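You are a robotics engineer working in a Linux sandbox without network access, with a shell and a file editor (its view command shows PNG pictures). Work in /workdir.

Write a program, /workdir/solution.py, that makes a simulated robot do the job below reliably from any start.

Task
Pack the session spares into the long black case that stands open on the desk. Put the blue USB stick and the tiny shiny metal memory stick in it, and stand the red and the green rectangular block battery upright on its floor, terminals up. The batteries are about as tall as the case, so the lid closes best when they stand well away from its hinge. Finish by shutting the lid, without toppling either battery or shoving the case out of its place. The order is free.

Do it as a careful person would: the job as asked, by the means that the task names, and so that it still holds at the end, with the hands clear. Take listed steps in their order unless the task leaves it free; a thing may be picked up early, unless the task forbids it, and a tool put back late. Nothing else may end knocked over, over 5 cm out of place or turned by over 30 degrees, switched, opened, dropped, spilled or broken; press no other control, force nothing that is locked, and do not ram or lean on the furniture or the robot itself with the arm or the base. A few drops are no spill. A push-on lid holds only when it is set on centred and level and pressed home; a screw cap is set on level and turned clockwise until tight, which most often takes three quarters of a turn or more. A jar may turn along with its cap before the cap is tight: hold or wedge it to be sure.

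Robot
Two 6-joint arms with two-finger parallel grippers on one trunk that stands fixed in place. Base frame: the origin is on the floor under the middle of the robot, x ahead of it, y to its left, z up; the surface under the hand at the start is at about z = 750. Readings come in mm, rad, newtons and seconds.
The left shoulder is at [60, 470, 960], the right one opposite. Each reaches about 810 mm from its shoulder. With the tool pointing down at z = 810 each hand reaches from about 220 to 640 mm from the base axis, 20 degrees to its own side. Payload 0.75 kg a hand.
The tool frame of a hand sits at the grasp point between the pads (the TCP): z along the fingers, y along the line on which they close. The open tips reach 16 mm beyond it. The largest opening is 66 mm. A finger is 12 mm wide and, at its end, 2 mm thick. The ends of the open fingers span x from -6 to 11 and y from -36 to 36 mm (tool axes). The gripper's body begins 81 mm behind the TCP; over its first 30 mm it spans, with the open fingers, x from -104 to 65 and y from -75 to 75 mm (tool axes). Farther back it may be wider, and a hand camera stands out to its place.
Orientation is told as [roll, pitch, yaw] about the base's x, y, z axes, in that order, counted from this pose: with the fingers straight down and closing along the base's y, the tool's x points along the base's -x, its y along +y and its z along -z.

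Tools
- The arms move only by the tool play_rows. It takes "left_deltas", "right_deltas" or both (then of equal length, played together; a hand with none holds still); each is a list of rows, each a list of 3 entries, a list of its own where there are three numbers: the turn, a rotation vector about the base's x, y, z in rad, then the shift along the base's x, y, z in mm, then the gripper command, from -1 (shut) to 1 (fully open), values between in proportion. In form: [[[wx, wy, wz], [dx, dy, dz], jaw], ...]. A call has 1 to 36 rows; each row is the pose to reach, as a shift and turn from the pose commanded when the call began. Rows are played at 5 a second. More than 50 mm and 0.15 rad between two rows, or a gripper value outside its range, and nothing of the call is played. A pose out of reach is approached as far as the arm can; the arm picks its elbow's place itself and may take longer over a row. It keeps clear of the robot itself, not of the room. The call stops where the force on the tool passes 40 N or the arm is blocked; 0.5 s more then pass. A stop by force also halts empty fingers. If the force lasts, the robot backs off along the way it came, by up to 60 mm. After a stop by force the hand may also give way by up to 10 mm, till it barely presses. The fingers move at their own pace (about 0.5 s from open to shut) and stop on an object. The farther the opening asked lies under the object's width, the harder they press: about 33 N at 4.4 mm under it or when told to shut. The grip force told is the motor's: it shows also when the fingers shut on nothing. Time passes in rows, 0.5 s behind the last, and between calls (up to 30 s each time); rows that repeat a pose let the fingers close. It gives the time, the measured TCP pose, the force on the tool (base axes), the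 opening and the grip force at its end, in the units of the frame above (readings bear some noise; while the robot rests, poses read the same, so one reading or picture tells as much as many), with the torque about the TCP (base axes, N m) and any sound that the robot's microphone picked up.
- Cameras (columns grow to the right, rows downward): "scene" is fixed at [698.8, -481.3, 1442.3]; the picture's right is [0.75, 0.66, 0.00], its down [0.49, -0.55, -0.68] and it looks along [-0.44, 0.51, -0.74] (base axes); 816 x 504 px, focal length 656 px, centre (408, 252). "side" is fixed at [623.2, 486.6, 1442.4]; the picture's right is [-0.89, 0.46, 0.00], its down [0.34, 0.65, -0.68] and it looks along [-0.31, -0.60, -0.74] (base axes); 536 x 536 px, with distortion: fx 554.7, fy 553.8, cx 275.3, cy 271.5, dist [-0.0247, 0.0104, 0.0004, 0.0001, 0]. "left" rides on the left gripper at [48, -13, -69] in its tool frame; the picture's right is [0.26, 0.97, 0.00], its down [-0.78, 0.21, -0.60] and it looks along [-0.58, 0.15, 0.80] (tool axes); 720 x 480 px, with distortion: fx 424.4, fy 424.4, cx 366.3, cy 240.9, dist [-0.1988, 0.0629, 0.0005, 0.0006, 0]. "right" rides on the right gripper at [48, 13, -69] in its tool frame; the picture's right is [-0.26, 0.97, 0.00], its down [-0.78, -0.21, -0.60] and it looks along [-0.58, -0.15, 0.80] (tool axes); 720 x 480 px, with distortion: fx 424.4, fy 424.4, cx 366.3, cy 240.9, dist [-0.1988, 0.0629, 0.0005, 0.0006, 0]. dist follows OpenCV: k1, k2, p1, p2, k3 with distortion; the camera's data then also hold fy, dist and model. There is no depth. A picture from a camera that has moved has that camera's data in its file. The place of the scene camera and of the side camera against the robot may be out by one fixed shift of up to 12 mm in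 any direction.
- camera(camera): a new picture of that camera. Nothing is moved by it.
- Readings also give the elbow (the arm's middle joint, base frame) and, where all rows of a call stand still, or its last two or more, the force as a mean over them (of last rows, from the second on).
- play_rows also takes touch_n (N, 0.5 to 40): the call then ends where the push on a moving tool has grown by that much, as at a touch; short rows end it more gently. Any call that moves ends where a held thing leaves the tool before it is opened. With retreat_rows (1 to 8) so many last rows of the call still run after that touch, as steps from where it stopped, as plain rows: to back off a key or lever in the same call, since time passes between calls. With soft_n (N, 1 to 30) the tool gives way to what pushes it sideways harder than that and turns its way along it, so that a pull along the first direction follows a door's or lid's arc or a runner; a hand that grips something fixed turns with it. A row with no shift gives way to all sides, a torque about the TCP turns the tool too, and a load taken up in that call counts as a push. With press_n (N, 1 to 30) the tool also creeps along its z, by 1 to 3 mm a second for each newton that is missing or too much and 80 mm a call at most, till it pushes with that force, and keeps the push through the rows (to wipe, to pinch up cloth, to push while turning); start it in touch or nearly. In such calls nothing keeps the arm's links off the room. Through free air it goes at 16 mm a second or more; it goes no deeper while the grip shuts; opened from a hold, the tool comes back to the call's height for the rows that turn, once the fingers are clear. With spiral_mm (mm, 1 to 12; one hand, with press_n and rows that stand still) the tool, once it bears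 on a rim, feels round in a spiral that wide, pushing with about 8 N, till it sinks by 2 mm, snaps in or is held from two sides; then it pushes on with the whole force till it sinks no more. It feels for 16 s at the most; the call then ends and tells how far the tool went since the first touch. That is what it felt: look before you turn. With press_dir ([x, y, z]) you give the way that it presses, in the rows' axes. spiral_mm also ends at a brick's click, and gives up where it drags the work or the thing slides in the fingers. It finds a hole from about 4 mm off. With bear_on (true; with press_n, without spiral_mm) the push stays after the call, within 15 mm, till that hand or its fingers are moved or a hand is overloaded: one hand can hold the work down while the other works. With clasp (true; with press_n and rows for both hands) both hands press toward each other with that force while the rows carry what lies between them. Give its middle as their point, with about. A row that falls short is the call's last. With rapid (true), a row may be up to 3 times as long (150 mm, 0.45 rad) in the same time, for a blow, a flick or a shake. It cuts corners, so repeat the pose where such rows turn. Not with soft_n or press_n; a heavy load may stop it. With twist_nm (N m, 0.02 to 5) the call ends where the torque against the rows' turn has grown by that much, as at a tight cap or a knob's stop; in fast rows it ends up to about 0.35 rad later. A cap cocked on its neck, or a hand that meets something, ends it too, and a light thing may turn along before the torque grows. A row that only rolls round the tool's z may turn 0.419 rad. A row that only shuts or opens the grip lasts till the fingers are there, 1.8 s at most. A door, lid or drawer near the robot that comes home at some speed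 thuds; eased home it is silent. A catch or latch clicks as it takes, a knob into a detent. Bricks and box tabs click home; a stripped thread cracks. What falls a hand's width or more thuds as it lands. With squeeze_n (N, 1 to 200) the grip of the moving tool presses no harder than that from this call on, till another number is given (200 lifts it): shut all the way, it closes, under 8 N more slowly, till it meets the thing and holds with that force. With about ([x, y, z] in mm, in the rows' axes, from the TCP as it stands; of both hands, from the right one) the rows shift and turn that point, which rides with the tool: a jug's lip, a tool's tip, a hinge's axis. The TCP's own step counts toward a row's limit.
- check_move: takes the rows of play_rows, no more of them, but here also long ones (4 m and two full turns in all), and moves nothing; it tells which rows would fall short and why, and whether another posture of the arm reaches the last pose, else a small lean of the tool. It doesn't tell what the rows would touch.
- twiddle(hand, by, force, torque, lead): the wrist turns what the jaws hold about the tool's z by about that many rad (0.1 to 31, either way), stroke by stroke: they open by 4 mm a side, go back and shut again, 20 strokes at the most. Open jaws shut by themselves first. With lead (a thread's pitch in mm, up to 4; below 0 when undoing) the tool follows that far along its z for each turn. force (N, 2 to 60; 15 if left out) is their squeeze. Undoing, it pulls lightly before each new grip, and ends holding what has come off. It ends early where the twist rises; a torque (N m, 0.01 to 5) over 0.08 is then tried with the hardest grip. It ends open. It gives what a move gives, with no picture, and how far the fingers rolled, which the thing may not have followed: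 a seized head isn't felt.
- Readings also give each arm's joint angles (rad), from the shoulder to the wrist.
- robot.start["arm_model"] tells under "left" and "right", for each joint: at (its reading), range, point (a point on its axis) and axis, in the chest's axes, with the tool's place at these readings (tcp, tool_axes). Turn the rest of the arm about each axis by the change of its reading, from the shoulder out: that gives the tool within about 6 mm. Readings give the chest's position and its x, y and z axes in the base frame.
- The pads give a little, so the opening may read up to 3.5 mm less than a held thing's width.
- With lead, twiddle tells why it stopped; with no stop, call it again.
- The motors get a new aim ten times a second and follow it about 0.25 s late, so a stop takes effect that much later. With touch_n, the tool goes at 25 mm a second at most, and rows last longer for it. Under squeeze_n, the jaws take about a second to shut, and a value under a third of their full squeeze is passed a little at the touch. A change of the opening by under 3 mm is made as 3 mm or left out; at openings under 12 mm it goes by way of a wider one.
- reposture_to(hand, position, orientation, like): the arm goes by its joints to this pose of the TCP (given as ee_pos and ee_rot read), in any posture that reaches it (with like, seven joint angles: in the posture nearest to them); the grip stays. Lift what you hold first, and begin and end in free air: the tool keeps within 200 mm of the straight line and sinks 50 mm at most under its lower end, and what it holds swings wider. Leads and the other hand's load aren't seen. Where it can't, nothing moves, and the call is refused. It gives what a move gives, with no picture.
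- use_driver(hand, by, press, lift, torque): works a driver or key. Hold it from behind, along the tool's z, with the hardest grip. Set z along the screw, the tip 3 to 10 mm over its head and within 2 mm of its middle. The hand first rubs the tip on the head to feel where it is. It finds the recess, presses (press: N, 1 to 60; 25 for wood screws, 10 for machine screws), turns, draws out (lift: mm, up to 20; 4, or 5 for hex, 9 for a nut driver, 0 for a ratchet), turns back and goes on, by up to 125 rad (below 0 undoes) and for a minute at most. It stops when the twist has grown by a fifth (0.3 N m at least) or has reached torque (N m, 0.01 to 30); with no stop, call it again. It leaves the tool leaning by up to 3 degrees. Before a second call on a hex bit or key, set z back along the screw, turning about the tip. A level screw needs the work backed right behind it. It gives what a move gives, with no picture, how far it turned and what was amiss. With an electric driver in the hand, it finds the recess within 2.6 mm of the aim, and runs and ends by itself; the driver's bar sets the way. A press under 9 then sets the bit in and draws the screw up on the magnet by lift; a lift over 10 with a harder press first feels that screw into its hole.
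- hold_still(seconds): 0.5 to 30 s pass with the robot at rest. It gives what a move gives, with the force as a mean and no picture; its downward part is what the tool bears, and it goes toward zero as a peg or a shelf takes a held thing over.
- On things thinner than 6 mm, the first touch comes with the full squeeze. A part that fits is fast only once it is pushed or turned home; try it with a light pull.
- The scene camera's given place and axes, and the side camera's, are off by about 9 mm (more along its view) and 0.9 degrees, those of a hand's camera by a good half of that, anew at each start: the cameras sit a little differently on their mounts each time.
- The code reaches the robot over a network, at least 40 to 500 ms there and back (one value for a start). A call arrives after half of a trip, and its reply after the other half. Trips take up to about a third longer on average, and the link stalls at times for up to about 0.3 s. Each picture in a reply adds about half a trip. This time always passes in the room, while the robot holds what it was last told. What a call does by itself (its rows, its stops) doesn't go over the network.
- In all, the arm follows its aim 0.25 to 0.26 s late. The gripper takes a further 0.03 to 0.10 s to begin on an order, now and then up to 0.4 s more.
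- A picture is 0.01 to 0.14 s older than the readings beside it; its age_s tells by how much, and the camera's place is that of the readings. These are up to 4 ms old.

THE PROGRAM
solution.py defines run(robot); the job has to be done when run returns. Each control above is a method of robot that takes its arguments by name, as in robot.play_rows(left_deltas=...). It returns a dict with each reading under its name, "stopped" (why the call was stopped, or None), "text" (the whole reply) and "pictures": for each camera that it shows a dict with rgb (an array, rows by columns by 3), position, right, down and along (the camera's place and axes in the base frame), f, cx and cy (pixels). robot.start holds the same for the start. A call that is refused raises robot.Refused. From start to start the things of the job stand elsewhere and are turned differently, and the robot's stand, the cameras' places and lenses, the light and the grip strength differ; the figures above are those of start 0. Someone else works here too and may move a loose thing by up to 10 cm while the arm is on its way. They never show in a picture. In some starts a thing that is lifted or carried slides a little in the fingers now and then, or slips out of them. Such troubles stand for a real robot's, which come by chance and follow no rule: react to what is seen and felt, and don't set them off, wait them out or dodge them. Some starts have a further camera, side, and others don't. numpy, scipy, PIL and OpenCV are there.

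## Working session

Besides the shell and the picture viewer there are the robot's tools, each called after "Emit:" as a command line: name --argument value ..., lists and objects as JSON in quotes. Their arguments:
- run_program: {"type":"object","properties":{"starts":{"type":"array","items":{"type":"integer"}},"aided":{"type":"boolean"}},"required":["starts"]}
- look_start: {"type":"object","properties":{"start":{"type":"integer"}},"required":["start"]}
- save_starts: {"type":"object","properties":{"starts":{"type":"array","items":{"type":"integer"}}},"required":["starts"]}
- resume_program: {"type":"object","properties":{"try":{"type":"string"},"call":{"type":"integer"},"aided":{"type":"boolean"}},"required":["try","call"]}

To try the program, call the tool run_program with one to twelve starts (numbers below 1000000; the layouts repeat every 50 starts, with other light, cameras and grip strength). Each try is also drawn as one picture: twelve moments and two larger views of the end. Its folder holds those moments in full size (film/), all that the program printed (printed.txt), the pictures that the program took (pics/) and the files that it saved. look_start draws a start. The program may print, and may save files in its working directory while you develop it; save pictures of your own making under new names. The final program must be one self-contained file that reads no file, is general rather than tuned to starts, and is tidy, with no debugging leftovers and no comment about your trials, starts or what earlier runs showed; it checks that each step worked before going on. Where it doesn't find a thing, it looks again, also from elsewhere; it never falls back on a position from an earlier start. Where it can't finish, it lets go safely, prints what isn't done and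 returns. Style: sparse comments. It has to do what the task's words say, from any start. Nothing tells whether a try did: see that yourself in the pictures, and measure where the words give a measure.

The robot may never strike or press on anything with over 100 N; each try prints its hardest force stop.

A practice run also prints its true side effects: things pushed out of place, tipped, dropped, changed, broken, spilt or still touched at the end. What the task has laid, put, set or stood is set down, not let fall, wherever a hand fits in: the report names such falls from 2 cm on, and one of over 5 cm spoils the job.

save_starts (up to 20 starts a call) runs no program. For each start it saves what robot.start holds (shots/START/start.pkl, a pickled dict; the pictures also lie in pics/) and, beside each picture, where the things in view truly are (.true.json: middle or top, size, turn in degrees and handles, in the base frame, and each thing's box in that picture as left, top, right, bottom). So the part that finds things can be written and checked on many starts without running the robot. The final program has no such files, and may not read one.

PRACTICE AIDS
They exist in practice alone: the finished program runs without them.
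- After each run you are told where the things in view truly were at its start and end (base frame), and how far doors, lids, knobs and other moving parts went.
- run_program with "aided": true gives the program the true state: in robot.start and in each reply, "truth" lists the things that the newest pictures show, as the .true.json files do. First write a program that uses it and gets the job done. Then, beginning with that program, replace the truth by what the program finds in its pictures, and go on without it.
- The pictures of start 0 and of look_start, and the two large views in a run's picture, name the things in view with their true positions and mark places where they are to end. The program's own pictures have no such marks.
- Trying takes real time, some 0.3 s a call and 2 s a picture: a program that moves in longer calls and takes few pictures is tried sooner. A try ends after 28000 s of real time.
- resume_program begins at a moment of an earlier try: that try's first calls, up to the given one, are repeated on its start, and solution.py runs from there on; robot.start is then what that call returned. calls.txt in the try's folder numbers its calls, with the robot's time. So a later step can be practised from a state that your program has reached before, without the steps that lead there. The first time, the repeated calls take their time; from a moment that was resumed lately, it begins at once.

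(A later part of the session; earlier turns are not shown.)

```bash
cd /workdir && ls && ls src runs && cat src/a_geom.py
```

```text
ba0.py
dev
devlib.py
dv.py
e1.py
e2.py
e3.py
exp_base.py
exp_rig.py
fing.py
fit0.py
lag.py
mlog.py
mont.py
pics
runs
shots
solution.py
src
start0
t1.py
tab.py
runs:
003_start0
004_start0
004_start3
004_start5
005_start4
006_start4

src:
a_geom.py
b_view.py
"""Pack two sticks and two block batteries into the open case and shut its lid."""
import cv2
import numpy as np
from scipy.spatial.transform import Rotation

DESK = 750.0
UP = np.array([0.0, 0.0, 1.0])
DOWNWARD = np.diag([-1.0, 1.0, -1.0])
CUBE = np.array([[a, b, c] for a in (-1, 1) for b in (-1, 1) for c in (-1, 1)], float)
HANDS = ("left", "right")


def turn(vector):
    return Rotation.from_rotvec(vector).as_matrix()


def turn_of(matrix):
    return Rotation.from_matrix(matrix).as_rotvec()


def yawed(angle):
    return turn(np.multiply.outer(angle, UP))


def unit(v):
    return v / (np.linalg.norm(v, axis=-1, keepdims=True) + 1e-12)


def dot(a, b):
    return (a * b).sum(-1)


def apply(matrix, v):
    return (matrix @ v[..., None])[..., 0]


def skew(v):
    return np.cross(np.eye(3), v[..., None, :])


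def proper(matrix):
    u, _, vt = np.linalg.svd(matrix)
    return u @ vt


def blur(image, sigma):
    return cv2.GaussianBlur(image, (0, 0), sigma)


def disk(radius):
    return cv2.getStructuringElement(cv2.MORPH_ELLIPSE, (2 * radius + 1, 2 * radius + 1))


def ramp(value, low, high):
    return np.clip((value - low) / (high - low), 0, 1)


class Arm:
    """Kinematics of one arm, with the errors between its readings and its true pose."""

    JOINTS = [0, 1, 3, 4, 5, 6]
    SAGGING = [1, 2, 3, 4]

    def __init__(self, name, start):
        model = start["arm_model"][name]
        chest = np.array(start["chest position"])
        self.name = name
        self.side = 1 if name == "left" else -1
        self.at = np.array(model["at"])[self.JOINTS]
        self.range = np.array(model["range"])[self.JOINTS]
        self.axes = unit(np.array(model["axis"])[self.JOINTS])
        self.points = np.array(model["point"])[self.JOINTS] + chest
        self.tcp = np.array(model["tcp"]) + chest
        self.attitude = proper(np.array(model["tool_axes"]).T)
        self.shoulder, elbow, wrist = self.points[[1, 2, 4]]
        self.lengths = np.linalg.norm([elbow - self.shoulder, wrist - elbow, self.tcp - wrist], axis=1)
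        self.signs = np.sign([self.axes[0, 2], 1, 1, self.axes[3] @ (wrist - elbow), 1,
                              self.axes[5] @ self.attitude[:, 2]])
        self.zero = np.zeros(6)
        self.zero = self.at - self.solve(self.attitude, self.tcp)
        # joint offsets, sag under gravity, turn and shift of the camera on its mount
        self.errors = np.zeros(16)

    def chain(self, q):
        """Tool pose, joint axes and points on them, for joint angles q."""
        R = np.broadcast_to(np.eye(3), q.shape[:-1] + (3, 3))
        t = np.zeros(q.shape[:-1] + (3,))
        axes, points = [], []
        for k, (axis, point) in enumerate(zip(self.axes, self.points)):
            axes.append(R @ axis)
            points.append(R @ point + t)
            R = R @ turn(np.multiply.outer(q[..., k] - self.at[k], axis))
            t = points[-1] - R @ point
        return R @ self.attitude, R @ self.tcp + t, np.stack(axes, -2), np.stack(points, -2)

    def solve(self, R, p):
        """Elbow-up joint angles for a tool pose; NaN where it is out of reach."""
        upper, fore, hand = self.lengths
        z = R[..., 2]
        wrist = p - hand * z - self.shoulder
        azimuth = np.arctan2(wrist[..., 1], wrist[..., 0])
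        span = np.linalg.norm(wrist, axis=-1)
        with np.errstate(invalid="ignore"):
            lean = np.arccos(wrist[..., 2] / span) - np.arccos((upper ** 2 + span ** 2 - fore ** 2) / (2 * upper * span))
            bend = np.arccos((span ** 2 - upper ** 2 - fore ** 2) / (2 * upper * fore))
        c, s, slope = np.cos(azimuth), np.sin(azimuth), lean + bend
        forearm = np.stack([c * np.sin(slope), s * np.sin(slope), np.cos(slope)], -1)
        level = np.stack([-s, c, 0 * c], -1)
        hinge = unit(np.cross(forearm, z))
        roll = np.arctan2(dot(np.cross(level, hinge), forearm), dot(level, hinge))
        pitch = np.arccos(np.clip(dot(forearm, z), -1, 1))
        spin = np.arctan2(dot(np.cross(hinge, R[..., 1]), z), dot(hinge, R[..., 1]))
        return np.stack([azimuth, lean, bend, roll, pitch, spin], -1) * self.signs + self.zero

    def moments(self, q):
        R, p, axes, points = self.chain(q)
        weight = p - R @ [25.0, 0.0, 110.0]
        return dot(np.cross(weight[..., None, :] - points, -UP), axes) / 300

    def offsets(self, q):
        sag = np.zeros(6)
        sag[self.SAGGING] = self.errors[6:10]
        return self.errors[:6] + sag * self.moments(q)

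    def true_pose(self, R, p, q):
        """Where something on the hand truly is that is read at (R, p) with joint angles q."""
        read_R, read_p = self.chain(q)[:2]
        true_R, true_p = self.chain(q + self.offsets(q))[:2]
        change = true_R @ read_R.T
        return change @ R, change @ (p - read_p) + true_p
```

```bash
cd /workdir && cat src/b_view.py
```

```text
# Finger sections, from the tip back: distance, least and most x, inner and outer face.
FINGER = np.array([[0, -1, 9, 0, 2], [30, -12, 16, 3, 15], [52, -22, 27, 5, 25], [66, -27, 35, 5, 27],
                   [76, -27, 35, 5, 27], [97, -17, 25, 5, 29]], float)
TIP_X, TIP_Z = 4.0, 16.0
MAP_ORIGIN, MAP_SHAPE = np.array([180.0, -520.0]), (600, 1040)


def finger_points(gap, side, step=6.0):
    """Points along the edges of one finger, in the tool frame."""
    back = np.r_[np.arange(0, FINGER[-1, 0], step), FINGER[-1, 0]]
    x0, x1, y0, y1 = (np.interp(back, FINGER[:, 0], FINGER[:, k]) for k in range(1, 5))
    return np.vstack([np.c_[x, side * (gap / 2 + y), TIP_Z - back] for x in (x0, x1) for y in (y0, y1)])


def fingertip_outline(gap):
    """Points on the outline of both fingertips, and points just inside of each."""
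    s = np.linspace(2, 28, 14)[:, None]
    points, inner = [], []
    for side in (-1, 1):
        mirror = np.array([1, side, 1])
        end = np.array([8.97, gap / 2, TIP_Z]) - np.linspace(2, 7.8, 7)[:, None] * [1, 0, 0]
        rear = np.array([-0.87, gap / 2, TIP_Z]) + s * [-0.36, 0.1, -1]
        front = np.array([8.97, gap / 2 + 2.03, TIP_Z]) + s * [0.2, 0.43, -1]
        for edge in (end, rear, front):
            points.append(np.stack([edge, edge + unit(edge[1] - edge[0])], 1) * mirror)
            inner.append(np.tile(np.array([3, gap / 2 + 2, 4]) * mirror, (len(edge), 1)))
    return np.vstack(points), np.vstack(inner)


def sample(image, pixels, outside=0.0):
    """Bilinear values of an image at pixels of any shape."""
    flat = np.asarray(pixels, np.float32).reshape(-1, 2)
    padded = np.full((-len(flat) % 1024 + len(flat), 2), -9, np.float32)
    padded[:len(flat)] = flat
    values = cv2.remap(image, padded.reshape(-1, 1024, 2), None, cv2.INTER_LINEAR, borderValue=(outside,) * 4)
    return values.reshape((-1,) + image.shape[2:])[:len(flat)].reshape(pixels.shape[:-1] + image.shape[2:])


class View:
    """One picture, with the best known pose of its camera."""

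    def __init__(self, name, picture, reading, arm=None):
        self.name, self.arm = name, arm
        self.rgb = np.ascontiguousarray(picture["rgb"], np.uint8)
        self.focal = np.array([picture["f"], picture.get("fy", picture["f"])], float)
        self.centre = np.array([picture["cx"], picture["cy"]], float)
        self.dist = np.array(picture.get("dist", np.zeros(5)), float)
        self.read_R = proper(np.array([picture["right"], picture["down"], picture["along"]], float).T)
        self.read_t = np.array(picture["position"], float)
        self.R, self.t = self.read_R, self.read_t
        self.reading = reading
        if arm:
            self.q, self.gap = joints_of(reading, arm), reading[name + "_finger_gap"]
            self.tool_R, self.tool_p = read_pose(reading, arm)

    def pixels(self, local):
        """Pixels of points in the camera's own axes; far off the picture where they can't be seen."""
        depth = np.maximum(local[..., 2], 1e-3)
        x, y = local[..., 0] / depth, local[..., 1] / depth
        r2 = np.minimum(x * x + y * y, 2.5)
        k1, k2, p1, p2, k3 = self.dist
        k = 1 + r2 * (k1 + r2 * (k2 + r2 * k3))
        x, y = np.clip(x, -5, 5), np.clip(y, -5, 5)
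        bent = [x * k + 2 * p1 * x * y + p2 * (r2 + 2 * x * x), y * k + p1 * (r2 + 2 * y * y) + 2 * p2 * x * y]
        return np.stack(bent, -1) * self.focal + self.centre

    def project(self, points):
        return self.pixels((points - self.t) @ self.R)

    def rays(self, pixels):
        K = np.array([[self.focal[0], 0, self.centre[0]], [0, self.focal[1], self.centre[1]], [0, 0, 1]])
        flat = cv2.undistortPointsIter(np.array(pixels, float).reshape(-1, 1, 2), K, self.dist, None, None, (3, 30, 1e-8))
        return np.c_[flat.reshape(-1, 2), np.ones(len(flat))] @ self.R.T

    def on_level(self, pixels, z):
        rays = self.rays(pixels)
        return self.t + rays * ((z - self.t[2]) / np.minimum(rays[:, 2:], -1e-3))

    def colours(self, sigma=1.0):
        """Log brightness and the log ratios red/blue and red/green, which shadows leave nearly alone."""
        return colours_of(blur(self.rgb.astype(np.float32), sigma))

    def cover(self, solids, grow=0):
        """Mask of the pixels that convex solids cover; each is given by points on its edges."""
        mask = np.zeros(self.rgb.shape[:2], np.uint8)
        for points in solids:
            local = (points - self.t) @ self.R
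            local = local[local[:, 2] > 2]
            if len(local) < 3:
                continue
            flat = np.clip(local[:, :2] / local[:, 2:], -30, 30).astype(np.float32)
            hull = cv2.convexHull(flat)[:, 0]
            rim = (hull[:, None] + np.linspace(0, 1, 16)[:, None] * (np.roll(hull, -1, 0) - hull)[:, None]).reshape(-1, 2)
            rim *= np.minimum(1, 4.5 / (np.abs(rim).max(1, keepdims=True) + 1e-6))
            outline = self.pixels(np.c_[rim, np.ones(len(rim))])
            cv2.fillPoly(mask, [np.round(outline * 8).astype(np.int32)], 1, shift=3)
        return (cv2.dilate(mask, disk(grow)) if grow else mask) > 0

    def own_fingers(self, grow=6):
        if not self.arm:
            return np.zeros(self.rgb.shape[:2], bool)
        R, p = self.arm.true_pose(self.tool_R, self.tool_p, self.q)
        fingers = [finger_points(self.gap, side) for side in (-1, 1)]
        parts = [f[(f[:, 2] <= near) & (f[:, 2] >= far)] for f in fingers for near, far in ((16, -27), (-25, -90))]
        return self.cover([part @ R.T + p for part in parts], grow)

    def flatten(self, image, z=DESK, outside=0.0):
        """The image as seen from above on a level plane, at one pixel per mm."""
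        rows, cols = MAP_SHAPE
        x, y = np.meshgrid(np.arange(-4, rows + 4, 4) + 1.5, np.arange(-4, cols + 4, 4) + 1.5, indexing="ij")
        coarse = self.project(np.stack([x + MAP_ORIGIN[0], y + MAP_ORIGIN[1], np.full(x.shape, z)], -1))
        fine = cv2.resize(coarse.astype(np.float32), None, fx=4, fy=4)[4:-4, 4:-4]
        return cv2.remap(image, fine, None, cv2.INTER_LINEAR, borderValue=(outside,) * 4)

    def find_grain(self):
        """Fine texture of the bare desk, flattened, and where there is any."""
        height = self.t[2] - DESK
        flat = self.flatten(blur(self.rgb.astype(np.float32), max(0.3, 0.45 * self.focal[0] / height)))
        _, warm, red = colours_of(blur(flat, 1))
        bare = (warm > 0.95) & (red > 0.24 * warm) & (red < 0.3 + 0.33 * warm) & (flat[..., 0] > 14)
        bare = cv2.morphologyEx(bare.astype(np.uint8), cv2.MORPH_CLOSE, disk(1))
        bare &= self.flatten((~self.own_fingers()).astype(np.uint8))
        x, y = np.ogrid[:MAP_SHAPE[0], :MAP_SHAPE[1]]
        near = np.hypot(x + MAP_ORIGIN[0] - self.t[0], y + MAP_ORIGIN[1] - self.t[1]) < 2.2 * height
        bare = (cv2.erode(bare, disk(3)) * near).astype(np.float32)

        def mean(image, sigma):
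            return blur(image * bare, sigma) / (blur(bare, sigma) + 1e-4)

        light = np.log(flat.sum(2) + 10)
        detail = (mean(light, 0.8) - mean(light, 3)) * bare
        self.grain = (40 * np.clip(detail / (np.sqrt(mean(detail ** 2, 6)) + 0.004), -3, 3)).astype(np.int8)
        self.bare = bare > 0
        self.grain_pose = self.R, self.t


def colours_of(rgb):
    logs = np.log(np.maximum(rgb, 0) + 3)
    return logs.mean(-1), logs[..., 0] - logs[..., 2], logs[..., 0] - logs[..., 1]


def joints_of(reading, arm):
    return np.array(reading[arm.name + "_joint angles"])[arm.JOINTS]


def read_pose(reading, arm):
    R = Rotation.from_euler("xyz", reading[arm.name + "_ee_rot"]).as_matrix() @ DOWNWARD
    return R, np.array(reading[arm.name + "_ee_pos"], float)


def match_grain(a, b, reach, twist=0.0):
    """Rays of two views to the same spots of the desk, with the weight of each match."""
    half = 20
    first = a.grain.astype(np.float32)
    second = cv2.copyMakeBorder(b.grain.astype(np.float32), *[reach] * 4, cv2.BORDER_CONSTANT) + 0.01
    shared = cv2.blur((a.bare & b.bare).astype(np.float32), (2 * half, 2 * half))
    spots = np.argwhere(shared[2 * half:-2 * half:half, 2 * half:-2 * half:half] > 0.6) * half + 2 * half
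    found = []
    for i, j in spots[::1 + len(spots) // 160]:
        warp = cv2.getRotationMatrix2D((float(j), float(i)), twist, 1) - [[0, 0, j - half], [0, 0, i - half]]
        patch = cv2.warpAffine(first, warp, (2 * half + 1,) * 2)
        score = cv2.matchTemplate(second[i - half:i + half + 2 * reach + 1, j - half:j + half + 2 * reach + 1],
                                  patch, cv2.TM_CCORR_NORMED)
        _, peak, _, (x, y) = cv2.minMaxLoc(score)
        if peak < 0.35 or not (0 < x < 2 * reach and 0 < y < 2 * reach):
            continue
        n = score[y - 1:y + 2, x - 1:x + 2].astype(float)
        mixed = (n[2, 0] + n[0, 2] - n[2, 2] - n[0, 0]) / 4
        sharp = np.array([[2 * peak - n[2, 1] - n[0, 1], mixed], [mixed, 2 * peak - n[1, 2] - n[1, 0]]])
        if np.linalg.eigvalsh(sharp)[0] < 0.006:
            continue
        shift = np.linalg.solve(sharp, [(n[2, 1] - n[0, 1]) / 2, (n[1, 2] - n[1, 0]) / 2])
        if np.abs(shift).max() < 1.2:
            found.append([i, j, i + y - reach + shift[0], j + x - reach + shift[1], *np.linalg.cholesky(sharp).T.ravel()])
    if len(found) < 9:
        return None
    found = np.array(found)
    mapping, good = cv2.findHomography(found[:, :2], found[:, 2:4], cv2.RANSAC, 1.5 + reach / 30)
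    if mapping is None or good.sum() < max(9 + reach // 12, 0.3 * len(found)):
        return None
    if np.abs(mapping[:2, :2] - np.eye(2)).max() > 0.9:
        return None
    found = found[good.ravel() > 0]
    rays = [(np.c_[spot + MAP_ORIGIN, np.full(len(spot), DESK)] - view.grain_pose[1]) @ view.grain_pose[0]
            for view, spot in ((a, found[:, :2]), (b, found[:, 2:4]))]
    return rays[0], rays[1], 4 * found[:, 4:].reshape(-1, 2, 2)


class Calibration:
    """Finds the errors of the arms and cameras from the desk's grain and the fingertips in the pictures."""

    ARM_SPREAD = np.r_[0.03, 0.006, 0.008, 0.06, 0.05, 0.08, [0.007] * 4, [0.006] * 3, [4.0] * 3]
    FIXED_SPREAD = np.r_[[0.011] * 3, [8.0] * 3]
    HAND_SPREAD = np.r_[[0.002] * 3, [0.6] * 3]

    def __init__(self, arms):
        self.arms = arms
        self.views, self.matches, self.tips = [], {}, {}
        self.values = np.zeros(32)
        self.spread = np.tile(self.ARM_SPREAD, 2)
        self.doubt = self.spread

    def add(self, view):
        twins = [v for v in self.views if v.name == view.name and not v.arm]
        view.slot = twins[0].slot if twins else len(self.values)
        if not twins:
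            self.values = np.r_[self.values, np.zeros(6)]
            self.spread = np.r_[self.spread, self.HAND_SPREAD if view.arm else self.FIXED_SPREAD]
        self.views.append(view)
        self.place(view)

    def place(self, view):
        """Set a view's pose from the present values; returns how it changes with them."""
        R, t = view.read_R, view.read_t
        change = np.zeros((6, len(self.values)))
        change[:, view.slot:view.slot + 6] = np.eye(6)
        if view.arm:
            arm, first = view.arm, 16 * HANDS.index(view.name)
            R, t = arm.true_pose(turn(view.tool_R @ arm.errors[10:13]) @ R, t + view.tool_R @ arm.errors[13:], view.q)
            tool, _, axes, points = arm.chain(view.q + arm.offsets(view.q))
            twists = np.hstack([axes, np.cross(axes, t - points)]).T
            change[:, first:first + 6] = twists
            change[:, first + 6:first + 10] = (twists * arm.moments(view.q))[:, arm.SAGGING]
            change[:3, first + 10:first + 13] = change[3:, first + 13:first + 16] = tool
        slack = self.values[view.slot:view.slot + 6]
        view.R, view.t = turn(slack[:3]) @ R, t + slack[3:]
        return change

    def solve(self, rounds):
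        count = len(self.views)
        for _ in range(rounds):
            change = np.vstack([self.place(view) for view in self.views])
            normal, slope = np.zeros((6 * count, 6 * count)), np.zeros(6 * count)
            for (i, j), (rays_i, rays_j, weight) in self.matches.items():
                (spot_i, move_i), (spot_j, move_j) = self.hits(self.views[i], rays_i), self.hits(self.views[j], rays_j)
                miss = apply(weight, spot_i - spot_j)
                moves = weight @ np.concatenate([move_i, -move_j], 2)
                # misses count against the cameras' heights, or the whole scene would shrink
                moves[..., [5, 11]] -= miss[..., None] / (self.views[i].t[2] + self.views[j].t[2] - 2 * DESK)
                trusted = (moves / (1 + dot(miss, miss))[:, None, None]).reshape(-1, 12)
                index = np.r_[6 * i:6 * i + 6, 6 * j:6 * j + 6]
                normal[np.ix_(index, index)] += trusted.T @ moves.reshape(-1, 12)
                slope[index] += trusted.T @ miss.ravel()
            normal = change.T @ normal @ change + np.diag(self.spread ** -2.0)
            slope = change.T @ slope + self.values / self.spread ** 2
            for name, (information, mount) in self.tips.items():
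                index = np.arange(10, 16) + 16 * HANDS.index(name)
                normal[np.ix_(index, index)] += information
                slope[index] += information @ (self.values[index] - mount)
            self.values = self.values - np.linalg.solve(normal, slope)
            for k, name in enumerate(HANDS):
                self.arms[name].errors = self.values[16 * k:16 * k + 16]
        self.doubt = np.sqrt(np.diag(np.linalg.inv(normal)))
        for view in self.views:
            self.place(view)

    @staticmethod
    def hits(view, rays):
        rays = rays @ view.R.T
        rays = rays * ((DESK - view.t[2]) / rays[:, 2:])
        onto = np.concatenate([np.broadcast_to(np.eye(2), (len(rays), 2, 2)), -rays[:, :2, None] / rays[:, 2:, None]], 2)
        return (view.t + rays)[:, :2], np.concatenate([-onto @ skew(rays), onto], 2)

    def link(self, i, reach, partners, twists=(0,)):
        view = self.views[i]
        others = [j for j, v in enumerate(self.views) if j != i and hasattr(v, "bare") and v.slot != view.slot]
        shared = {j: (view.bare[::4, ::4] & self.views[j].bare[::4, ::4]).sum() for j in others}
        for j in sorted(others, key=shared.get, reverse=True)[:partners]:
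            if (j, i) in self.matches or shared[j] < 150:
                continue
            found = [match_grain(view, self.views[j], reach, twist) for twist in twists]
            found = [match for match in found if match]
            if found:
                self.matches[i, j] = max(found, key=lambda match: len(match[0]))

    def support(self, i):
        return sum(len(match[0]) for pair, match in self.matches.items() if i in pair)

    def restart(self):
        """Calibrate from all pictures so far, however far off the poses still are."""
        for name in HANDS:
            self.find_fingertips(name)
        for reach, twists in ((52, (-5, 0, 5)), (20, (0,)), (5, (0,))):
            self.solve(1)
            self.matches = {}
            for view in self.views:
                view.find_grain()
            for i in range(len(self.views)):
                self.link(i, reach, 5, twists)
            self.solve(12)

    def refine(self, view):
        view.find_grain()
        self.link(self.views.index(view), 8, 4)
        self.solve(3)

    def find_fingertips(self, name):
        """Where the camera sits on the hand, from the outline of the open fingers."""
        views = [v for v in self.views if v.name == name and v.gap > 60]
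        view = views[0]
        given_R = Rotation.from_matrix([v.tool_R.T @ v.read_R for v in views]).mean().as_matrix()
        given_t = np.median([v.tool_R.T @ (v.read_t - v.tool_p) for v in views], axis=0)
        edges, inner = fingertip_outline(np.median([v.gap for v in views]))
        light = np.sqrt(blur(np.percentile([v.rgb[..., 0] for v in views], 85, axis=0).astype(np.float32), 0.8))

        def seen(mount, points):
            return view.pixels((points - given_t - mount[..., None, 3:]) @ turn(mount[..., :3]) @ given_R)

        mount = np.zeros(6)
        along = unit(seen(mount, edges[:, 1]) - seen(mount, edges[:, 0]))
        across = np.c_[-along[:, 1], along[:, 0]]
        across *= np.sign(dot(across, seen(mount, edges[:, 0]) - seen(mount, inner)))[:, None]
        steps = np.arange(-13, 13.1, 0.75)
        shifts = np.stack(np.meshgrid(steps, steps, steps[::2]), -1).reshape(-1, 3)
        shifts = np.c_[0 * shifts, shifts]
        spots = seen(shifts, edges[:, 0])
        rise = sample(light, spots + 3 * across) - sample(light, spots - 3 * across)
        mount = shifts[np.clip(rise, -2, 4).mean(1).argmax()]
        nudges = np.diag([1e-4] * 3 + [1e-2] * 3)
        for reach in (5, 3, 2, 2):
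            offsets = np.arange(-reach - 0.5, reach + 0.6, 0.25)
            spots = seen(mount, edges[:, 0])
            profile = sample(light, spots[:, None] + offsets[:, None] * across[:, None]) ** 2
            rise = profile[:, 4:] - profile[:, :-4]
            peak = np.maximum(rise - 0.6 * rise.max(1, keepdims=True), 0) + 1e-6
            miss = dot(peak, offsets[2:-2]) / peak.sum(1)
            weight = (rise.max(1) > 10) / (1 + (3 * miss / reach) ** 2)
            moves = (dot(seen(mount + nudges, edges[:, 0]) - spots, across) / nudges.sum(1)[:, None]).T
            information = moves.T * weight @ moves
            prior = np.diag(self.ARM_SPREAD[10:] ** -2.0)
            mount = mount + np.linalg.solve(information + prior, moves.T @ (weight * miss) - prior @ mount)
        if weight.mean() > 0.4:
            self.tips[name] = information, mount
```

```bash
cd /workdir && cat exp_rig.py dv.py devlib.py mont.py e3.py; cat shots/0/pics/000_scene.true.json | head -c 3000
```

```text
import pickle
OUT=open('out.txt','w')
def say(*a): print(*a,file=OUT,flush=True)
np.set_printoptions(precision=1,suppress=True,linewidth=200)
def att(yaw,tx=0,ty=0): return turn(np.radians([tx,ty,0]))@yawed(np.radians(yaw))@DOWNWARD
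class X:
    def __init__(s,robot):
        s.r=robot; s.last=robot.start; s.jaw={'left':1,'right':1}; s.log=[]
        s.arms={h:Arm(h,s.last) for h in HANDS}; s.cal=Calibration(s.arms)
        s.cmd={h:read_pose(s.last,s.arms[h]) for h in HANDS}
        for c,p in s.last['pictures'].items(): s.cal.add(View(c,p,s.last,s.arms.get(c)))
    def pose(s,h):
        a=s.arms[h]; return a.true_pose(*read_pose(s.last,a),joints_of(s.last,a))
    def rd(s,h,R,p):
        a=s.arms[h]; q=a.solve(R,np.array(p,float)); assert np.isfinite(q).all(),(p,'out of reach')
        return a.chain(q-a.offsets(q))[:2]
    def path(s,P,jaw=None,hold=1,**kw):
        rows={}
        for h,poses in P.items():
            R0,p0=s.cmd[h]
            if jaw is not None: s.jaw[h]=jaw
            rows[h+'_deltas']=[[list(turn_of(R@R0.T)),list(p-p0),s.jaw[h]] for R,p in poses+[poses[-1]]*hold]; s.cmd[h]=poses[-1]
        s.last=s.r.play_rows(**rows,**kw)
        s.log.append(('move',s.last))
        return s.last
    def go(s,T,step=30,**kw):
        T={h:s.rd(h,*t) for h,t in T.items()}
        n=int(max(max(1,np.ceil(np.linalg.norm(T[h][1]-s.cmd[h][1])/step),np.ceil(np.linalg.norm(turn_of(T[h][0]@s.cmd[h][0].T))/.13)) for h in T))
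        return s.path({h:[(turn(turn_of(R@s.cmd[h][0].T)*k/n)@s.cmd[h][0],s.cmd[h][1]+(p-s.cmd[h][1])*k/n) for k in range(1,n+1)] for h,(R,p) in T.items()},**kw)
    def pic(s,c,add=True):
        r=s.r.camera(camera=c); s.log.append(('pic',c,r['pictures'][c],r.get('truth'),s.last))
        if add: s.cal.add(View(c,r['pictures'][c],s.last,s.arms.get(c)))
        return r
    def save(s): pickle.dump((s.r.start,s.log),open('log.pkl','wb'))
    def show(s,h,tag='',R=None):
        l=s.last; Rt,p=s.pose(h); extra=[(k,v) for k,v in l.items() if not k.startswith(('left','right','chest')) and k not in('t','text','truth','pictures') and v]
        say(tag,l['t'],'true',p,'lead',s.cmd[h][1]-l[h+'_ee_pos'],np.degrees(turn_of(s.cmd[h][0]@read_pose(l,s.arms[h])[0].T)),'F',l[h+'_contact_force'],l[h+'_finger_gap'],extra or '')
    def survey(s):
        for p,yaw,tx,ty in(((400,220,970),0,0,0),((450,240,960),80,0,0),((480,260,950),140,0,0)):
            s.go({h:(att(-a.side*yaw,-a.side*tx,ty),[p[0],a.side*p[1],p[2]]) for h,a in s.arms.items()},hold=2)
            for h in HANDS: s.pic(h)
        s.go({h:(att(0),[330,a.side*380,960]) for h,a in s.arms.items()},hold=2)
        for c in s.r.start['pictures']: s.pic(c)
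        s.cal.restart()
import glob,pickle,time,json,sys,os
src=''.join(open(f).read() for f in sorted(glob.glob('/workdir/src/[a-y]_*.py')))
open('/workdir/dev/all.py','w').write(src)
exec(compile(src,'/workdir/dev/all.py','exec'))
np.set_printoptions(precision=2,suppress=True,linewidth=200)
import json,pickle,glob,os,numpy as np,cv2
from scipy.spatial.transform import Rotation as Rot
from scipy.optimize import least_squares
np.set_printoptions(precision=2,suppress=True,linewidth=200)
def camRT(p):
    R=np.array([p['right'],p['down'],p['along']],float).T
    u,_,v=np.linalg.svd(R); return u@v,np.array(p['position'],float)
def proj(p,R,t,X):
    c=(X-t)@R; x=c[:,0]/c[:,2]; y=c[:,1]/c[:,2]
    d=p.get('dist')
    if d is not None:
        r2=x*x+y*y; k=1+d[0]*r2+d[1]*r2*r2+d[4]*r2**3
        x,y=x*k+2*d[2]*x*y+d[3]*(r2+2*x*x), y*k+d[2]*(r2+2*y*y)+2*d[3]*x*y
    return np.c_[p['f']*x+p['cx'],p.get('fy',p['f'])*y+p['cy']]
S=np.array([[a,b,c] for a in(-.5,.5) for b in(-.5,.5) for c in(-.5,.5)])
def corners(t):
    return np.array(t['centre'])+(S*t['size'])@Rot.from_euler('z',t['yaw'],degrees=True).as_matrix().T
def fit_true(p,things):
    R0,t0=camRT(p); H,W=p['rgb'].shape[:2]
    th=[t for t in things if 'size' in t and 'box' in t and t.get('tilt',0)==0 and len(t['size'])==3]
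    def res(x):
        R=Rot.from_rotvec(x[:3]).as_matrix()@R0; out=[]
        for t in th:
            u=proj(p,R,t0+x[3:],corners(t)); b=np.r_[u.min(0),u.max(0)]; B=np.array(t['box'],float)
            ok=np.array([B[0]>1,B[1]>1,B[2]<W-2,B[3]<H-2])
            out+=list((b-B)[ok])
        return np.r_[out,x[:3]/0.3,x[3:]/60]
    r=least_squares(res,np.zeros(6),loss='soft_l1',x_scale=[.01]*3+[3]*3)
    return Rot.from_rotvec(r.x[:3]).as_matrix()@R0,t0+r.x[3:],r.x,r.fun[:-6]
def L(r):
    st,log=pickle.load(open(r+'/log.pkl','rb')); return st,[l for l in log if l[0]=='pic']
X0,Y0,NX,NY=220,-480,560,960
GX,GY=np.meshgrid(np.arange(NX)+X0,np.arange(NY)+Y0,indexing='ij')
GRID=np.c_[GX.ravel(),GY.ravel(),np.full(GX.size,750)].astype(np.float32)
def ortho(p,R,t):
    c=(GRID-t)@R; u=proj(p,R,t,GRID); H,W=p['rgb'].shape[:2]
    ok=(c[:,2]>10)&(np.hypot(c[:,0],c[:,1])<1.35*c[:,2])&(u[:,0]>1)&(u[:,0]<W-2)&(u[:,1]>1)&(u[:,1]<H-2)
    u=u.astype(np.float32).reshape(NX,NY,2)
    return cv2.remap(p['rgb'],u[...,0],u[...,1],cv2.INTER_LINEAR)*ok.reshape(NX,NY,1).astype(np.uint8),ok.reshape(NX,NY)
import pickle,sys,cv2,numpy as np
cam=sys.argv[1]; ids=[int(a) for a in sys.argv[3:]]; 
ims=[]
for i in ids:
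    s=pickle.load(open(f'shots/{i}/start.pkl','rb'))
    im=s['pictures'][cam]['rgb'][:,:,::-1].copy()
    cv2.putText(im,str(i),(5,25),0,0.9,(0,255,255),2)
    ims.append(im)
n=int(sys.argv[2])
while len(ims)%n: ims.append(ims[0]*0)
cv2.imwrite('dev/m.png',np.vstack([np.hstack(ims[k:k+n]) for k in range(0,len(ims),n)]))
def run(robot):
    x=X(robot); h='right'; x.survey()
    c=np.array([t for t in robot.start['truth'] if t['name']=='microphone case'][0]['centre'])
    def lid():
        r=x.pic('scene',False); 
        return [t.get('now',(t['centre'],t.get('yaw'))) for t in r['truth'] if t['name'] in('microphone case lid','microphone case')]
    px,py=c[0]+50,-330
    x.go({h:(att(0),[px,py,900])},jaw=0); x.show(h,900)
    x.go({h:(att(0),[px,py,820])},step=15,hold=2); x.show(h,820)
    x.go({h:(att(0),[px,py,820])},hold=10); x.show(h,820)
    x.go({h:(att(0),[px,py,785])},step=6,hold=2); x.show(h,785)
    for z in(780,775,772,769,766,763,760,757,754,751,748,745,742,750,760,770,780,790,800,830):
        x.go({h:(att(0),[px,py,z])},step=4,hold=1); x.show(h,z)
    for dx,dy in((3,0),(6,0),(9,0),(6,0),(3,0),(0,0),(0,3),(0,6),(0,3),(0,0),(0,-3)):
        x.go({h:(att(0),[px+dx,py+dy,830])},step=4,hold=1); x.show(h,(dx,dy))
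    R=att(0,40,0)
    x.go({h:(att(0),[px,py,950])},jaw=-1)
    def tip(a,r=88,n=9):
        a=np.radians(a); return np.array([c[0]+50,c[1]-75,802])+r*np.array([-np.cos(a),0,np.sin(a)])+n*np.array([np.sin(a),0,np.cos(a)])-R@[4,0,14]
    x.go({h:(R,tip(115,n=35)+[0,-60,60])}); x.show(h,lid())
    x.go({h:(R,tip(115,n=35))},step=10); x.show(h,lid())
    for a in(115,105,95,85,70,55,40,25,12):
        x.go({h:(R,tip(a,n=14))},step=4,hold=2); x.show(h,(a,lid()))
        if a in(70,40,12):
            x.go({h:(R,tip(a,n=45))},step=10,hold=10); x.show(h,('back',lid()))
    for n in(14,8,2,-4,-10):
        x.go({h:(R,tip(0,n=n))},step=3,hold=2); x.show(h,(n,lid()))
    x.go({h:(R,tip(0,n=120))},hold=2); x.show(h,lid())
    x.save()
{"time_s": 0.0, "things": [{"name": "usb stick", "centre": [512.0, -162.0, 754.0], "size": [58.0, 18.0, 9.0], "yaw": 153.0, "tilt": 0, "foot_top_z": [750.0, 759.0], "box": [466, 401, 499, 449]}, {"name": "microphone case inside", "top": [430.0, 0.0, 755.0], "size": [210.0, 90.0], "yaw": -90.0}, {"name": "memory stick", "centre": [412.0, -280.0, 752.0], "size": [40.0, 12.0, 5.0], "yaw": 99.0, "tilt": 0, "foot_top_z": [750.0, 755.0], "box": [332, 428, 361, 462]}, {"name": "block battery", "centre": [455.0, 146.0, 774.0], "size": [26.0, 18.0, 48.0], "yaw": 19.0, "tilt": 0, "foot_top_z": [750.0, 798.0], "box": [573, 226, 596, 252]}, {"name": "block battery", "centre": [533.0, 240.0, 774.0], "size": [26.0, 18.0, 48.0], "yaw": -134.0, "tilt": 0, "foot_top_z": [750.0, 798.0], "box": [651, 216, 681, 248]}, {"name": "microphone case lid", "centre": [505.0, 0.0, 848.0], "handles": [[526.0, 0.0, 894.0]], "moves": "turns", "axis": [0.0, 1.0, 0.0], "pivot": [480.0, 0.0, 802.0], "now": 115.0, "shut_open": [0.0, 115.0], "box": [490, 216, 639, 360]}, {"name": "microphone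 case", "centre": [430.0, 0.0, 776.0], "size": [220.0, 100.0, 52.0], "yaw": -90.0, "tilt": 0, "foot_top_z": [750.0, 802.0], "box": [425, 219, 588, 379]}, {"name": "percussion shaker", "centre": [665.0, 185.0, 805.0], "size": [44.0, 44.0, 110.0], "yaw": -90.0, "tilt": 0, "foot_top_z": [750.0, 860.0], "box": [717, 243, 788, 328]}, {"name": "touch stylus", "centre": [640.0, 50.0, 754.0], "size": [125.0, 10.0, 8.0], "yaw": -85.0, "tilt": 0, "foot_top_z": [750.0, 758.0], "box": [647, 333, 691, 407]}]}
```

View /workdir/start0/pics/000_scene.png

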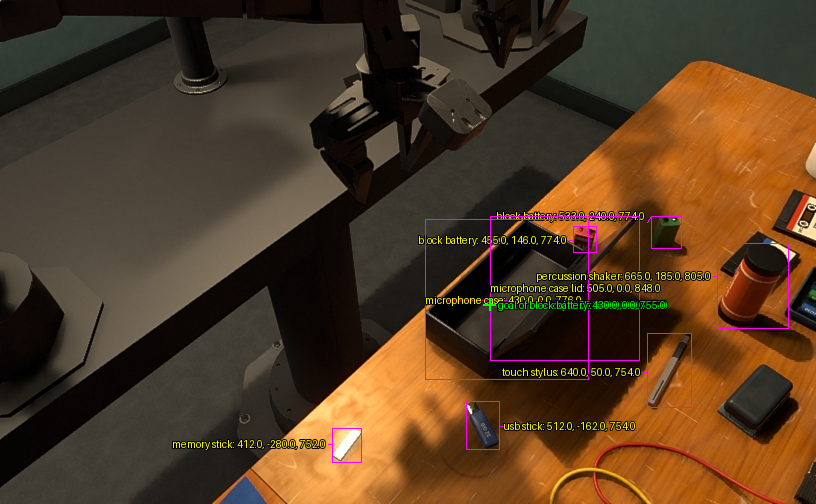

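```bash
cd /workdir && ls runs/004_start0 runs/004_start0/pics runs/006_start4/film; python3 - <<'E'
import pickle,json,glob
for i in range(40):
    s=pickle.load(open(f'shots/{i}/start.pkl','rb'))
    T={}
    for f in glob.glob(f'shots/{i}/pics/*.true.json'):
        for t in json.load(open(f))['things']:
            T[(t['name'],tuple(t.get('centre',t.get('top'))))]=t
    o=[]
    for (n,c),t in sorted(T.items()):
        if n in('microphone case','block battery','usb stick','memory stick'): o.append('%s(%d,%d,%d)'%(n[:3],c[0],c[1],t['yaw']))
    print(i,'side' in s['pictures'],' '.join(o))
E
```

```text
runs/004_start0:
ba.pkl
calls.txt
film
film.png
log.pkl
pics
printed.txt
solution.py

runs/004_start0/pics:
000_left.json
000_left.png
000_right.json
000_right.png
000_scene.json
000_scene.png
000_side.json
000_side.png
001_right.json
001_right.png
003_right.json
003_right.png
005_right.json
005_right.png
008_right.json
008_right.png
010_right.json
010_right.png
013_right.json
013_right.png
015_right.json
015_right.png
017_right.json
017_right.png
020_right.json
020_right.png
022_right.json
022_right.png
025_right.json
025_right.png
027_right.json
027_right.png
030_right.json
030_right.png
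032_right.json
032_right.png
033_scene.json
033_scene.png
034_side.json
034_side.png
036_right.json
036_right.png
037_scene.json
037_scene.png
038_side.json
038_side.png
040_right.json
040_right.png
043_right.json
043_right.png
045_right.json
045_right.png
048_right.json
048_right.png
050_right.json
050_right.png
052_right.json
052_right.png
055_right.json
055_right.png
058_right.json
058_right.png
060_right.json
060_right.png
063_left.json
063_left.png
065_left.json
065_left.png
067_left.json
067_left.png
070_left.json
070_left.png
072_left.json
072_left.png
075_left.json
075_left.png
077_left.json
077_left.png
079_left.json
079_left.png
082_left.json
082_left.png
084_left.json
084_left.png
087_left.json
087_left.png
089_left.json
089_left.png
092_left.json
092_left.png
094_left.json
094_left.png
095_scene.json
095_scene.png
096_side.json
096_side.png
098_left.json
098_left.png
099_scene.json
099_scene.png
100_side.json
100_side.png
102_left.json
102_left.png
104_left.json
104_left.png
107_left.json
107_left.png
109_left.json
109_left.png
111_left.json
111_left.png
114_left.json
114_left.png
116_left.json
116_left.png
118_left.json
118_left.png
121_left.json
121_left.png
123_scene.json
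123_scene.png
124_side.json
124_side.png

runs/006_start4/film:
00_0s.png
01_14s.png
02_39s.png
03_58s.png
04_73s.png
05_80s.png
06_84s.png
07_94s.png
08_103s.png
09_114s.png
10_119s.png
11_123s.png
0 True blo(455,146,19) blo(533,240,-134) mem(412,-280,99) mic(430,0,-90) usb(512,-162,153)
1 True blo(414,247,-137) blo(615,158,-10) mem(587,-253,20) mic(480,0,-90) usb(443,-202,-78)
2 True blo(463,119,111) blo(590,90,30) mem(525,-114,-121) mic(430,-50,-90) usb(403,-369,1)
3 True blo(372,228,94) blo(565,188,3) mem(460,-312,-115) mic(430,0,-90) usb(473,-170,60)
4 True blo(386,167,-138) blo(472,136,62) mem(458,-223,-5) mic(380,0,-90) usb(404,-160,173)
5 True blo(342,163,143) blo(435,150,96) mem(499,-284,-99) mic(380,0,-90) usb(410,-332,130)
6 True blo(417,145,59) blo(551,89,100) mem(416,-329,60) mic(380,0,-90) usb(452,-206,27)
7 True blo(318,142,-99) blo(524,94,-133) mem(431,-213,50) mic(380,0,-90) usb(324,-273,-46)
8 True blo(431,197,113) blo(527,93,80) mem(391,-259,-45) mic(380,0,-90) usb(357,-188,39)
9 True blo(363,219,147) blo(542,179,-52) mem(403,-251,76) mic(380,0,-90) usb(450,-164,-74)
10 True blo(455,126,26) blo(597,183,43) mem(468,-259,-17) mic(480,-50,-90) usb(431,-199,-8)
11 True blo(462,145,-151) blo(585,99,-76) mem(408,-135,18) mic(430,0,-90) usb(574,-227,-159)
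12 True blo(463,179,-10) blo(522,145,-171) mem(597,-203,121) mic(480,-50,-90) usb(427,-337,169)
13 True blo(420,219,11) blo(510,239,129) mem(533,-59,-102) mic(430,0,-90) usb(385,-244,114)
14 True blo(315,158,-170) blo(468,144,-65) mem(555,-306,111) mic(380,0,-90) usb(328,-167,93)
15 True blo(365,228,42) blo(457,209,-141) mem(463,-271,-9) mic(380,0,-90) usb(399,-157,78)
16 True blo(376,171,102) blo(454,221,165) mem(486,-132,-56) mic(380,0,-90) usb(374,-219,160)
17 True blo(387,170,-32) blo(526,135,34) mem(557,-167,-132) mic(430,0,-90) usb(448,-189,65)
18 True blo(414,223,68) blo(531,183,-81) mem(580,-188,-103) mic(480,0,-90) usb(599,-126,-163)
19 True blo(408,206,-163) blo(557,164,47) mem(594,-279,125) mic(430,0,-90) usb(377,-220,-36)
20 True blo(486,158,-71) blo(546,230,108) mem(585,-313,-69) mic(480,0,-90) usb(449,-156,140)
21 True blo(444,169,-137) blo(576,125,-83) mem(568,-289,-114) mic(430,-50,-90) usb(417,-333,-159)
22 True blo(376,83,172) blo(449,195,-19) mem(554,-162,-176) mic(430,-50,-90) usb(408,-263,1)
23 True blo(482,173,-151) blo(507,129,59) mem(573,-109,-138) mic(480,-50,-90) usb(468,-355,80)
24 True blo(379,212,-114) blo(529,162,-56) mem(376,-227,96) mic(430,0,-90) usb(543,-199,0)
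25 True blo(411,192,21) blo(586,113,26) mem(391,-145,145) mic(430,0,-90) usb(545,-266,-129)
26 True blo(368,183,-150) blo(468,199,-97) mem(525,-363,-151) mic(430,-50,-90) usb(388,-191,14)
27 True blo(405,172,88) blo(563,96,-72) mem(514,-152,119) mic(430,-50,-90) usb(525,-307,47)
28 True blo(335,244,-111) blo(416,175,84) mem(411,-270,88) mic(380,0,-90) usb(446,-205,100)
29 True blo(457,177,-86) blo(567,132,130) mem(451,-291,64) mic(430,0,-90) usb(564,-133,-80)
30 True blo(421,109,-162) blo(514,85,-18) mem(564,-185,-22) mic(480,-50,-90) usb(470,-292,98)
31 True blo(279,204,-72) blo(449,219,-133) mem(334,-219,-40) mic(280,50,-90) usb(380,-82,178)
32 True blo(419,152,4) blo(550,241,20) mem(624,-172,74) mic(480,0,-90) usb(526,-270,97)
33 True blo(482,182,150) blo(584,180,21) mem(554,-256,96) mic(480,0,-90) usb(506,-340,-168)
34 True blo(462,181,111) blo(573,191,-26) mem(485,-229,-108) mic(430,0,-90) usb(431,-256,-94)
35 True blo(496,160,-87) blo(566,149,45) mem(519,-327,-123) mic(480,0,-90) usb(496,-198,-66)
36 True blo(421,157,61) blo(502,100,90) mem(476,-258,-51) mic(380,0,-90) usb(505,-171,101)
37 True blo(383,212,-2) blo(533,222,-132) mem(521,-255,76) mic(430,0,-90) usb(458,-278,-130)
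38 True blo(507,238,151) blo(551,140,3) mem(602,-123,-86) mic(480,0,-90) usb(487,-222,146)
39 True blo(466,160,61) blo(488,217,-171) mem(456,-157,-9) mic(430,0,-90) usb(500,-316,60)
```

```bash
cd /workdir && cat mlog.py; python3 - <<'E'
import pickle,cv2,numpy as np
st,log=pickle.load(open('runs/006_start4/log.pkl','rb'))
P=[l for l in log if l[0]=='pic']
ims=[st['pictures'][c]['rgb'] for c in('left','right')]+[l[2]['rgb'] for l in P[:10]]
ims=[cv2.resize(i[:,:,::-1],(540,360)) for i in ims]
cv2.imwrite('dev/m.png',np.vstack([np.hstack(ims[k:k+3]) for k in range(0,12,3)]))
print([l[1] for l in P[:10]])
print(log[0][1]['text'])
E
```

```text
import pickle,sys,cv2,numpy as np
st,log=pickle.load(open(sys.argv[1]+'/log.pkl','rb'))
pics=[l for l in log if l[0]=='pic']
n=int(sys.argv[2]); sc=float(sys.argv[3]); ims=[]
for i in sys.argv[4:]:
    im=pics[int(i)][2]['rgb'][:,:,::-1].copy()
    im=cv2.resize(im,(int(720*sc),int(480*sc)),interpolation=cv2.INTER_AREA)
    cv2.putText(im,i,(5,25),0,0.8,(0,255,255),2); ims.append(im)
while len(ims)%n: ims.append(ims[0]*0)
cv2.imwrite('dev/m.png',np.vstack([np.hstack(ims[k:k+n]) for k in range(0,len(ims),n)]))
['left', 'right', 'left', 'right', 'left', 'right', 'scene', 'right', 'left', 'side']
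t: 2.4
left_ee_pos: [398.4, 219.7, 977.1]
left_ee_rot: [-0.012, -0.009, 0.0]
left_contact_force: [1.6, -2.0, 6.5]
left_mean force: [1.13, -2.13, 6.7]
left_wrist_torque: [0.31, 0.25, 0.01]
left_finger_gap: 65.9
left_gripper_force: 0.1
left_joint angles: [0.635, 0.223, 0.0, 1.557, 0.005, 1.347, 0.632]
left_elbow: [159.9, 396.2, 1238.9]
right_ee_pos: [397.3, -220.6, 976.6]
right_ee_rot: [0.014, -0.005, 0.0]
right_contact_force: [1.2, 2.3, 7.1]
right_mean force: [2.86, 2.8, 6.27]
right_wrist_torque: [-0.15, 0.45, -0.02]
right_finger_gap: 65.9
right_gripper_force: 0.0
right_joint angles: [0.632, 0.222, 0.0, 1.562, 0.009, 1.346, 0.63]
right_elbow: [160.0, -397.0, 1240.0]
left joints allow a turn about the tool's z of: [3.665, -2.443]
right joints allow a turn about the tool's z of: [2.443, -3.665]
chest position: [0.1, 0.1, 960.2]
chest axes: [[1.0, 0.0, 0.0], [0.0, 1.0, 0.0], [0.0, 0.0, 1.0]]
```

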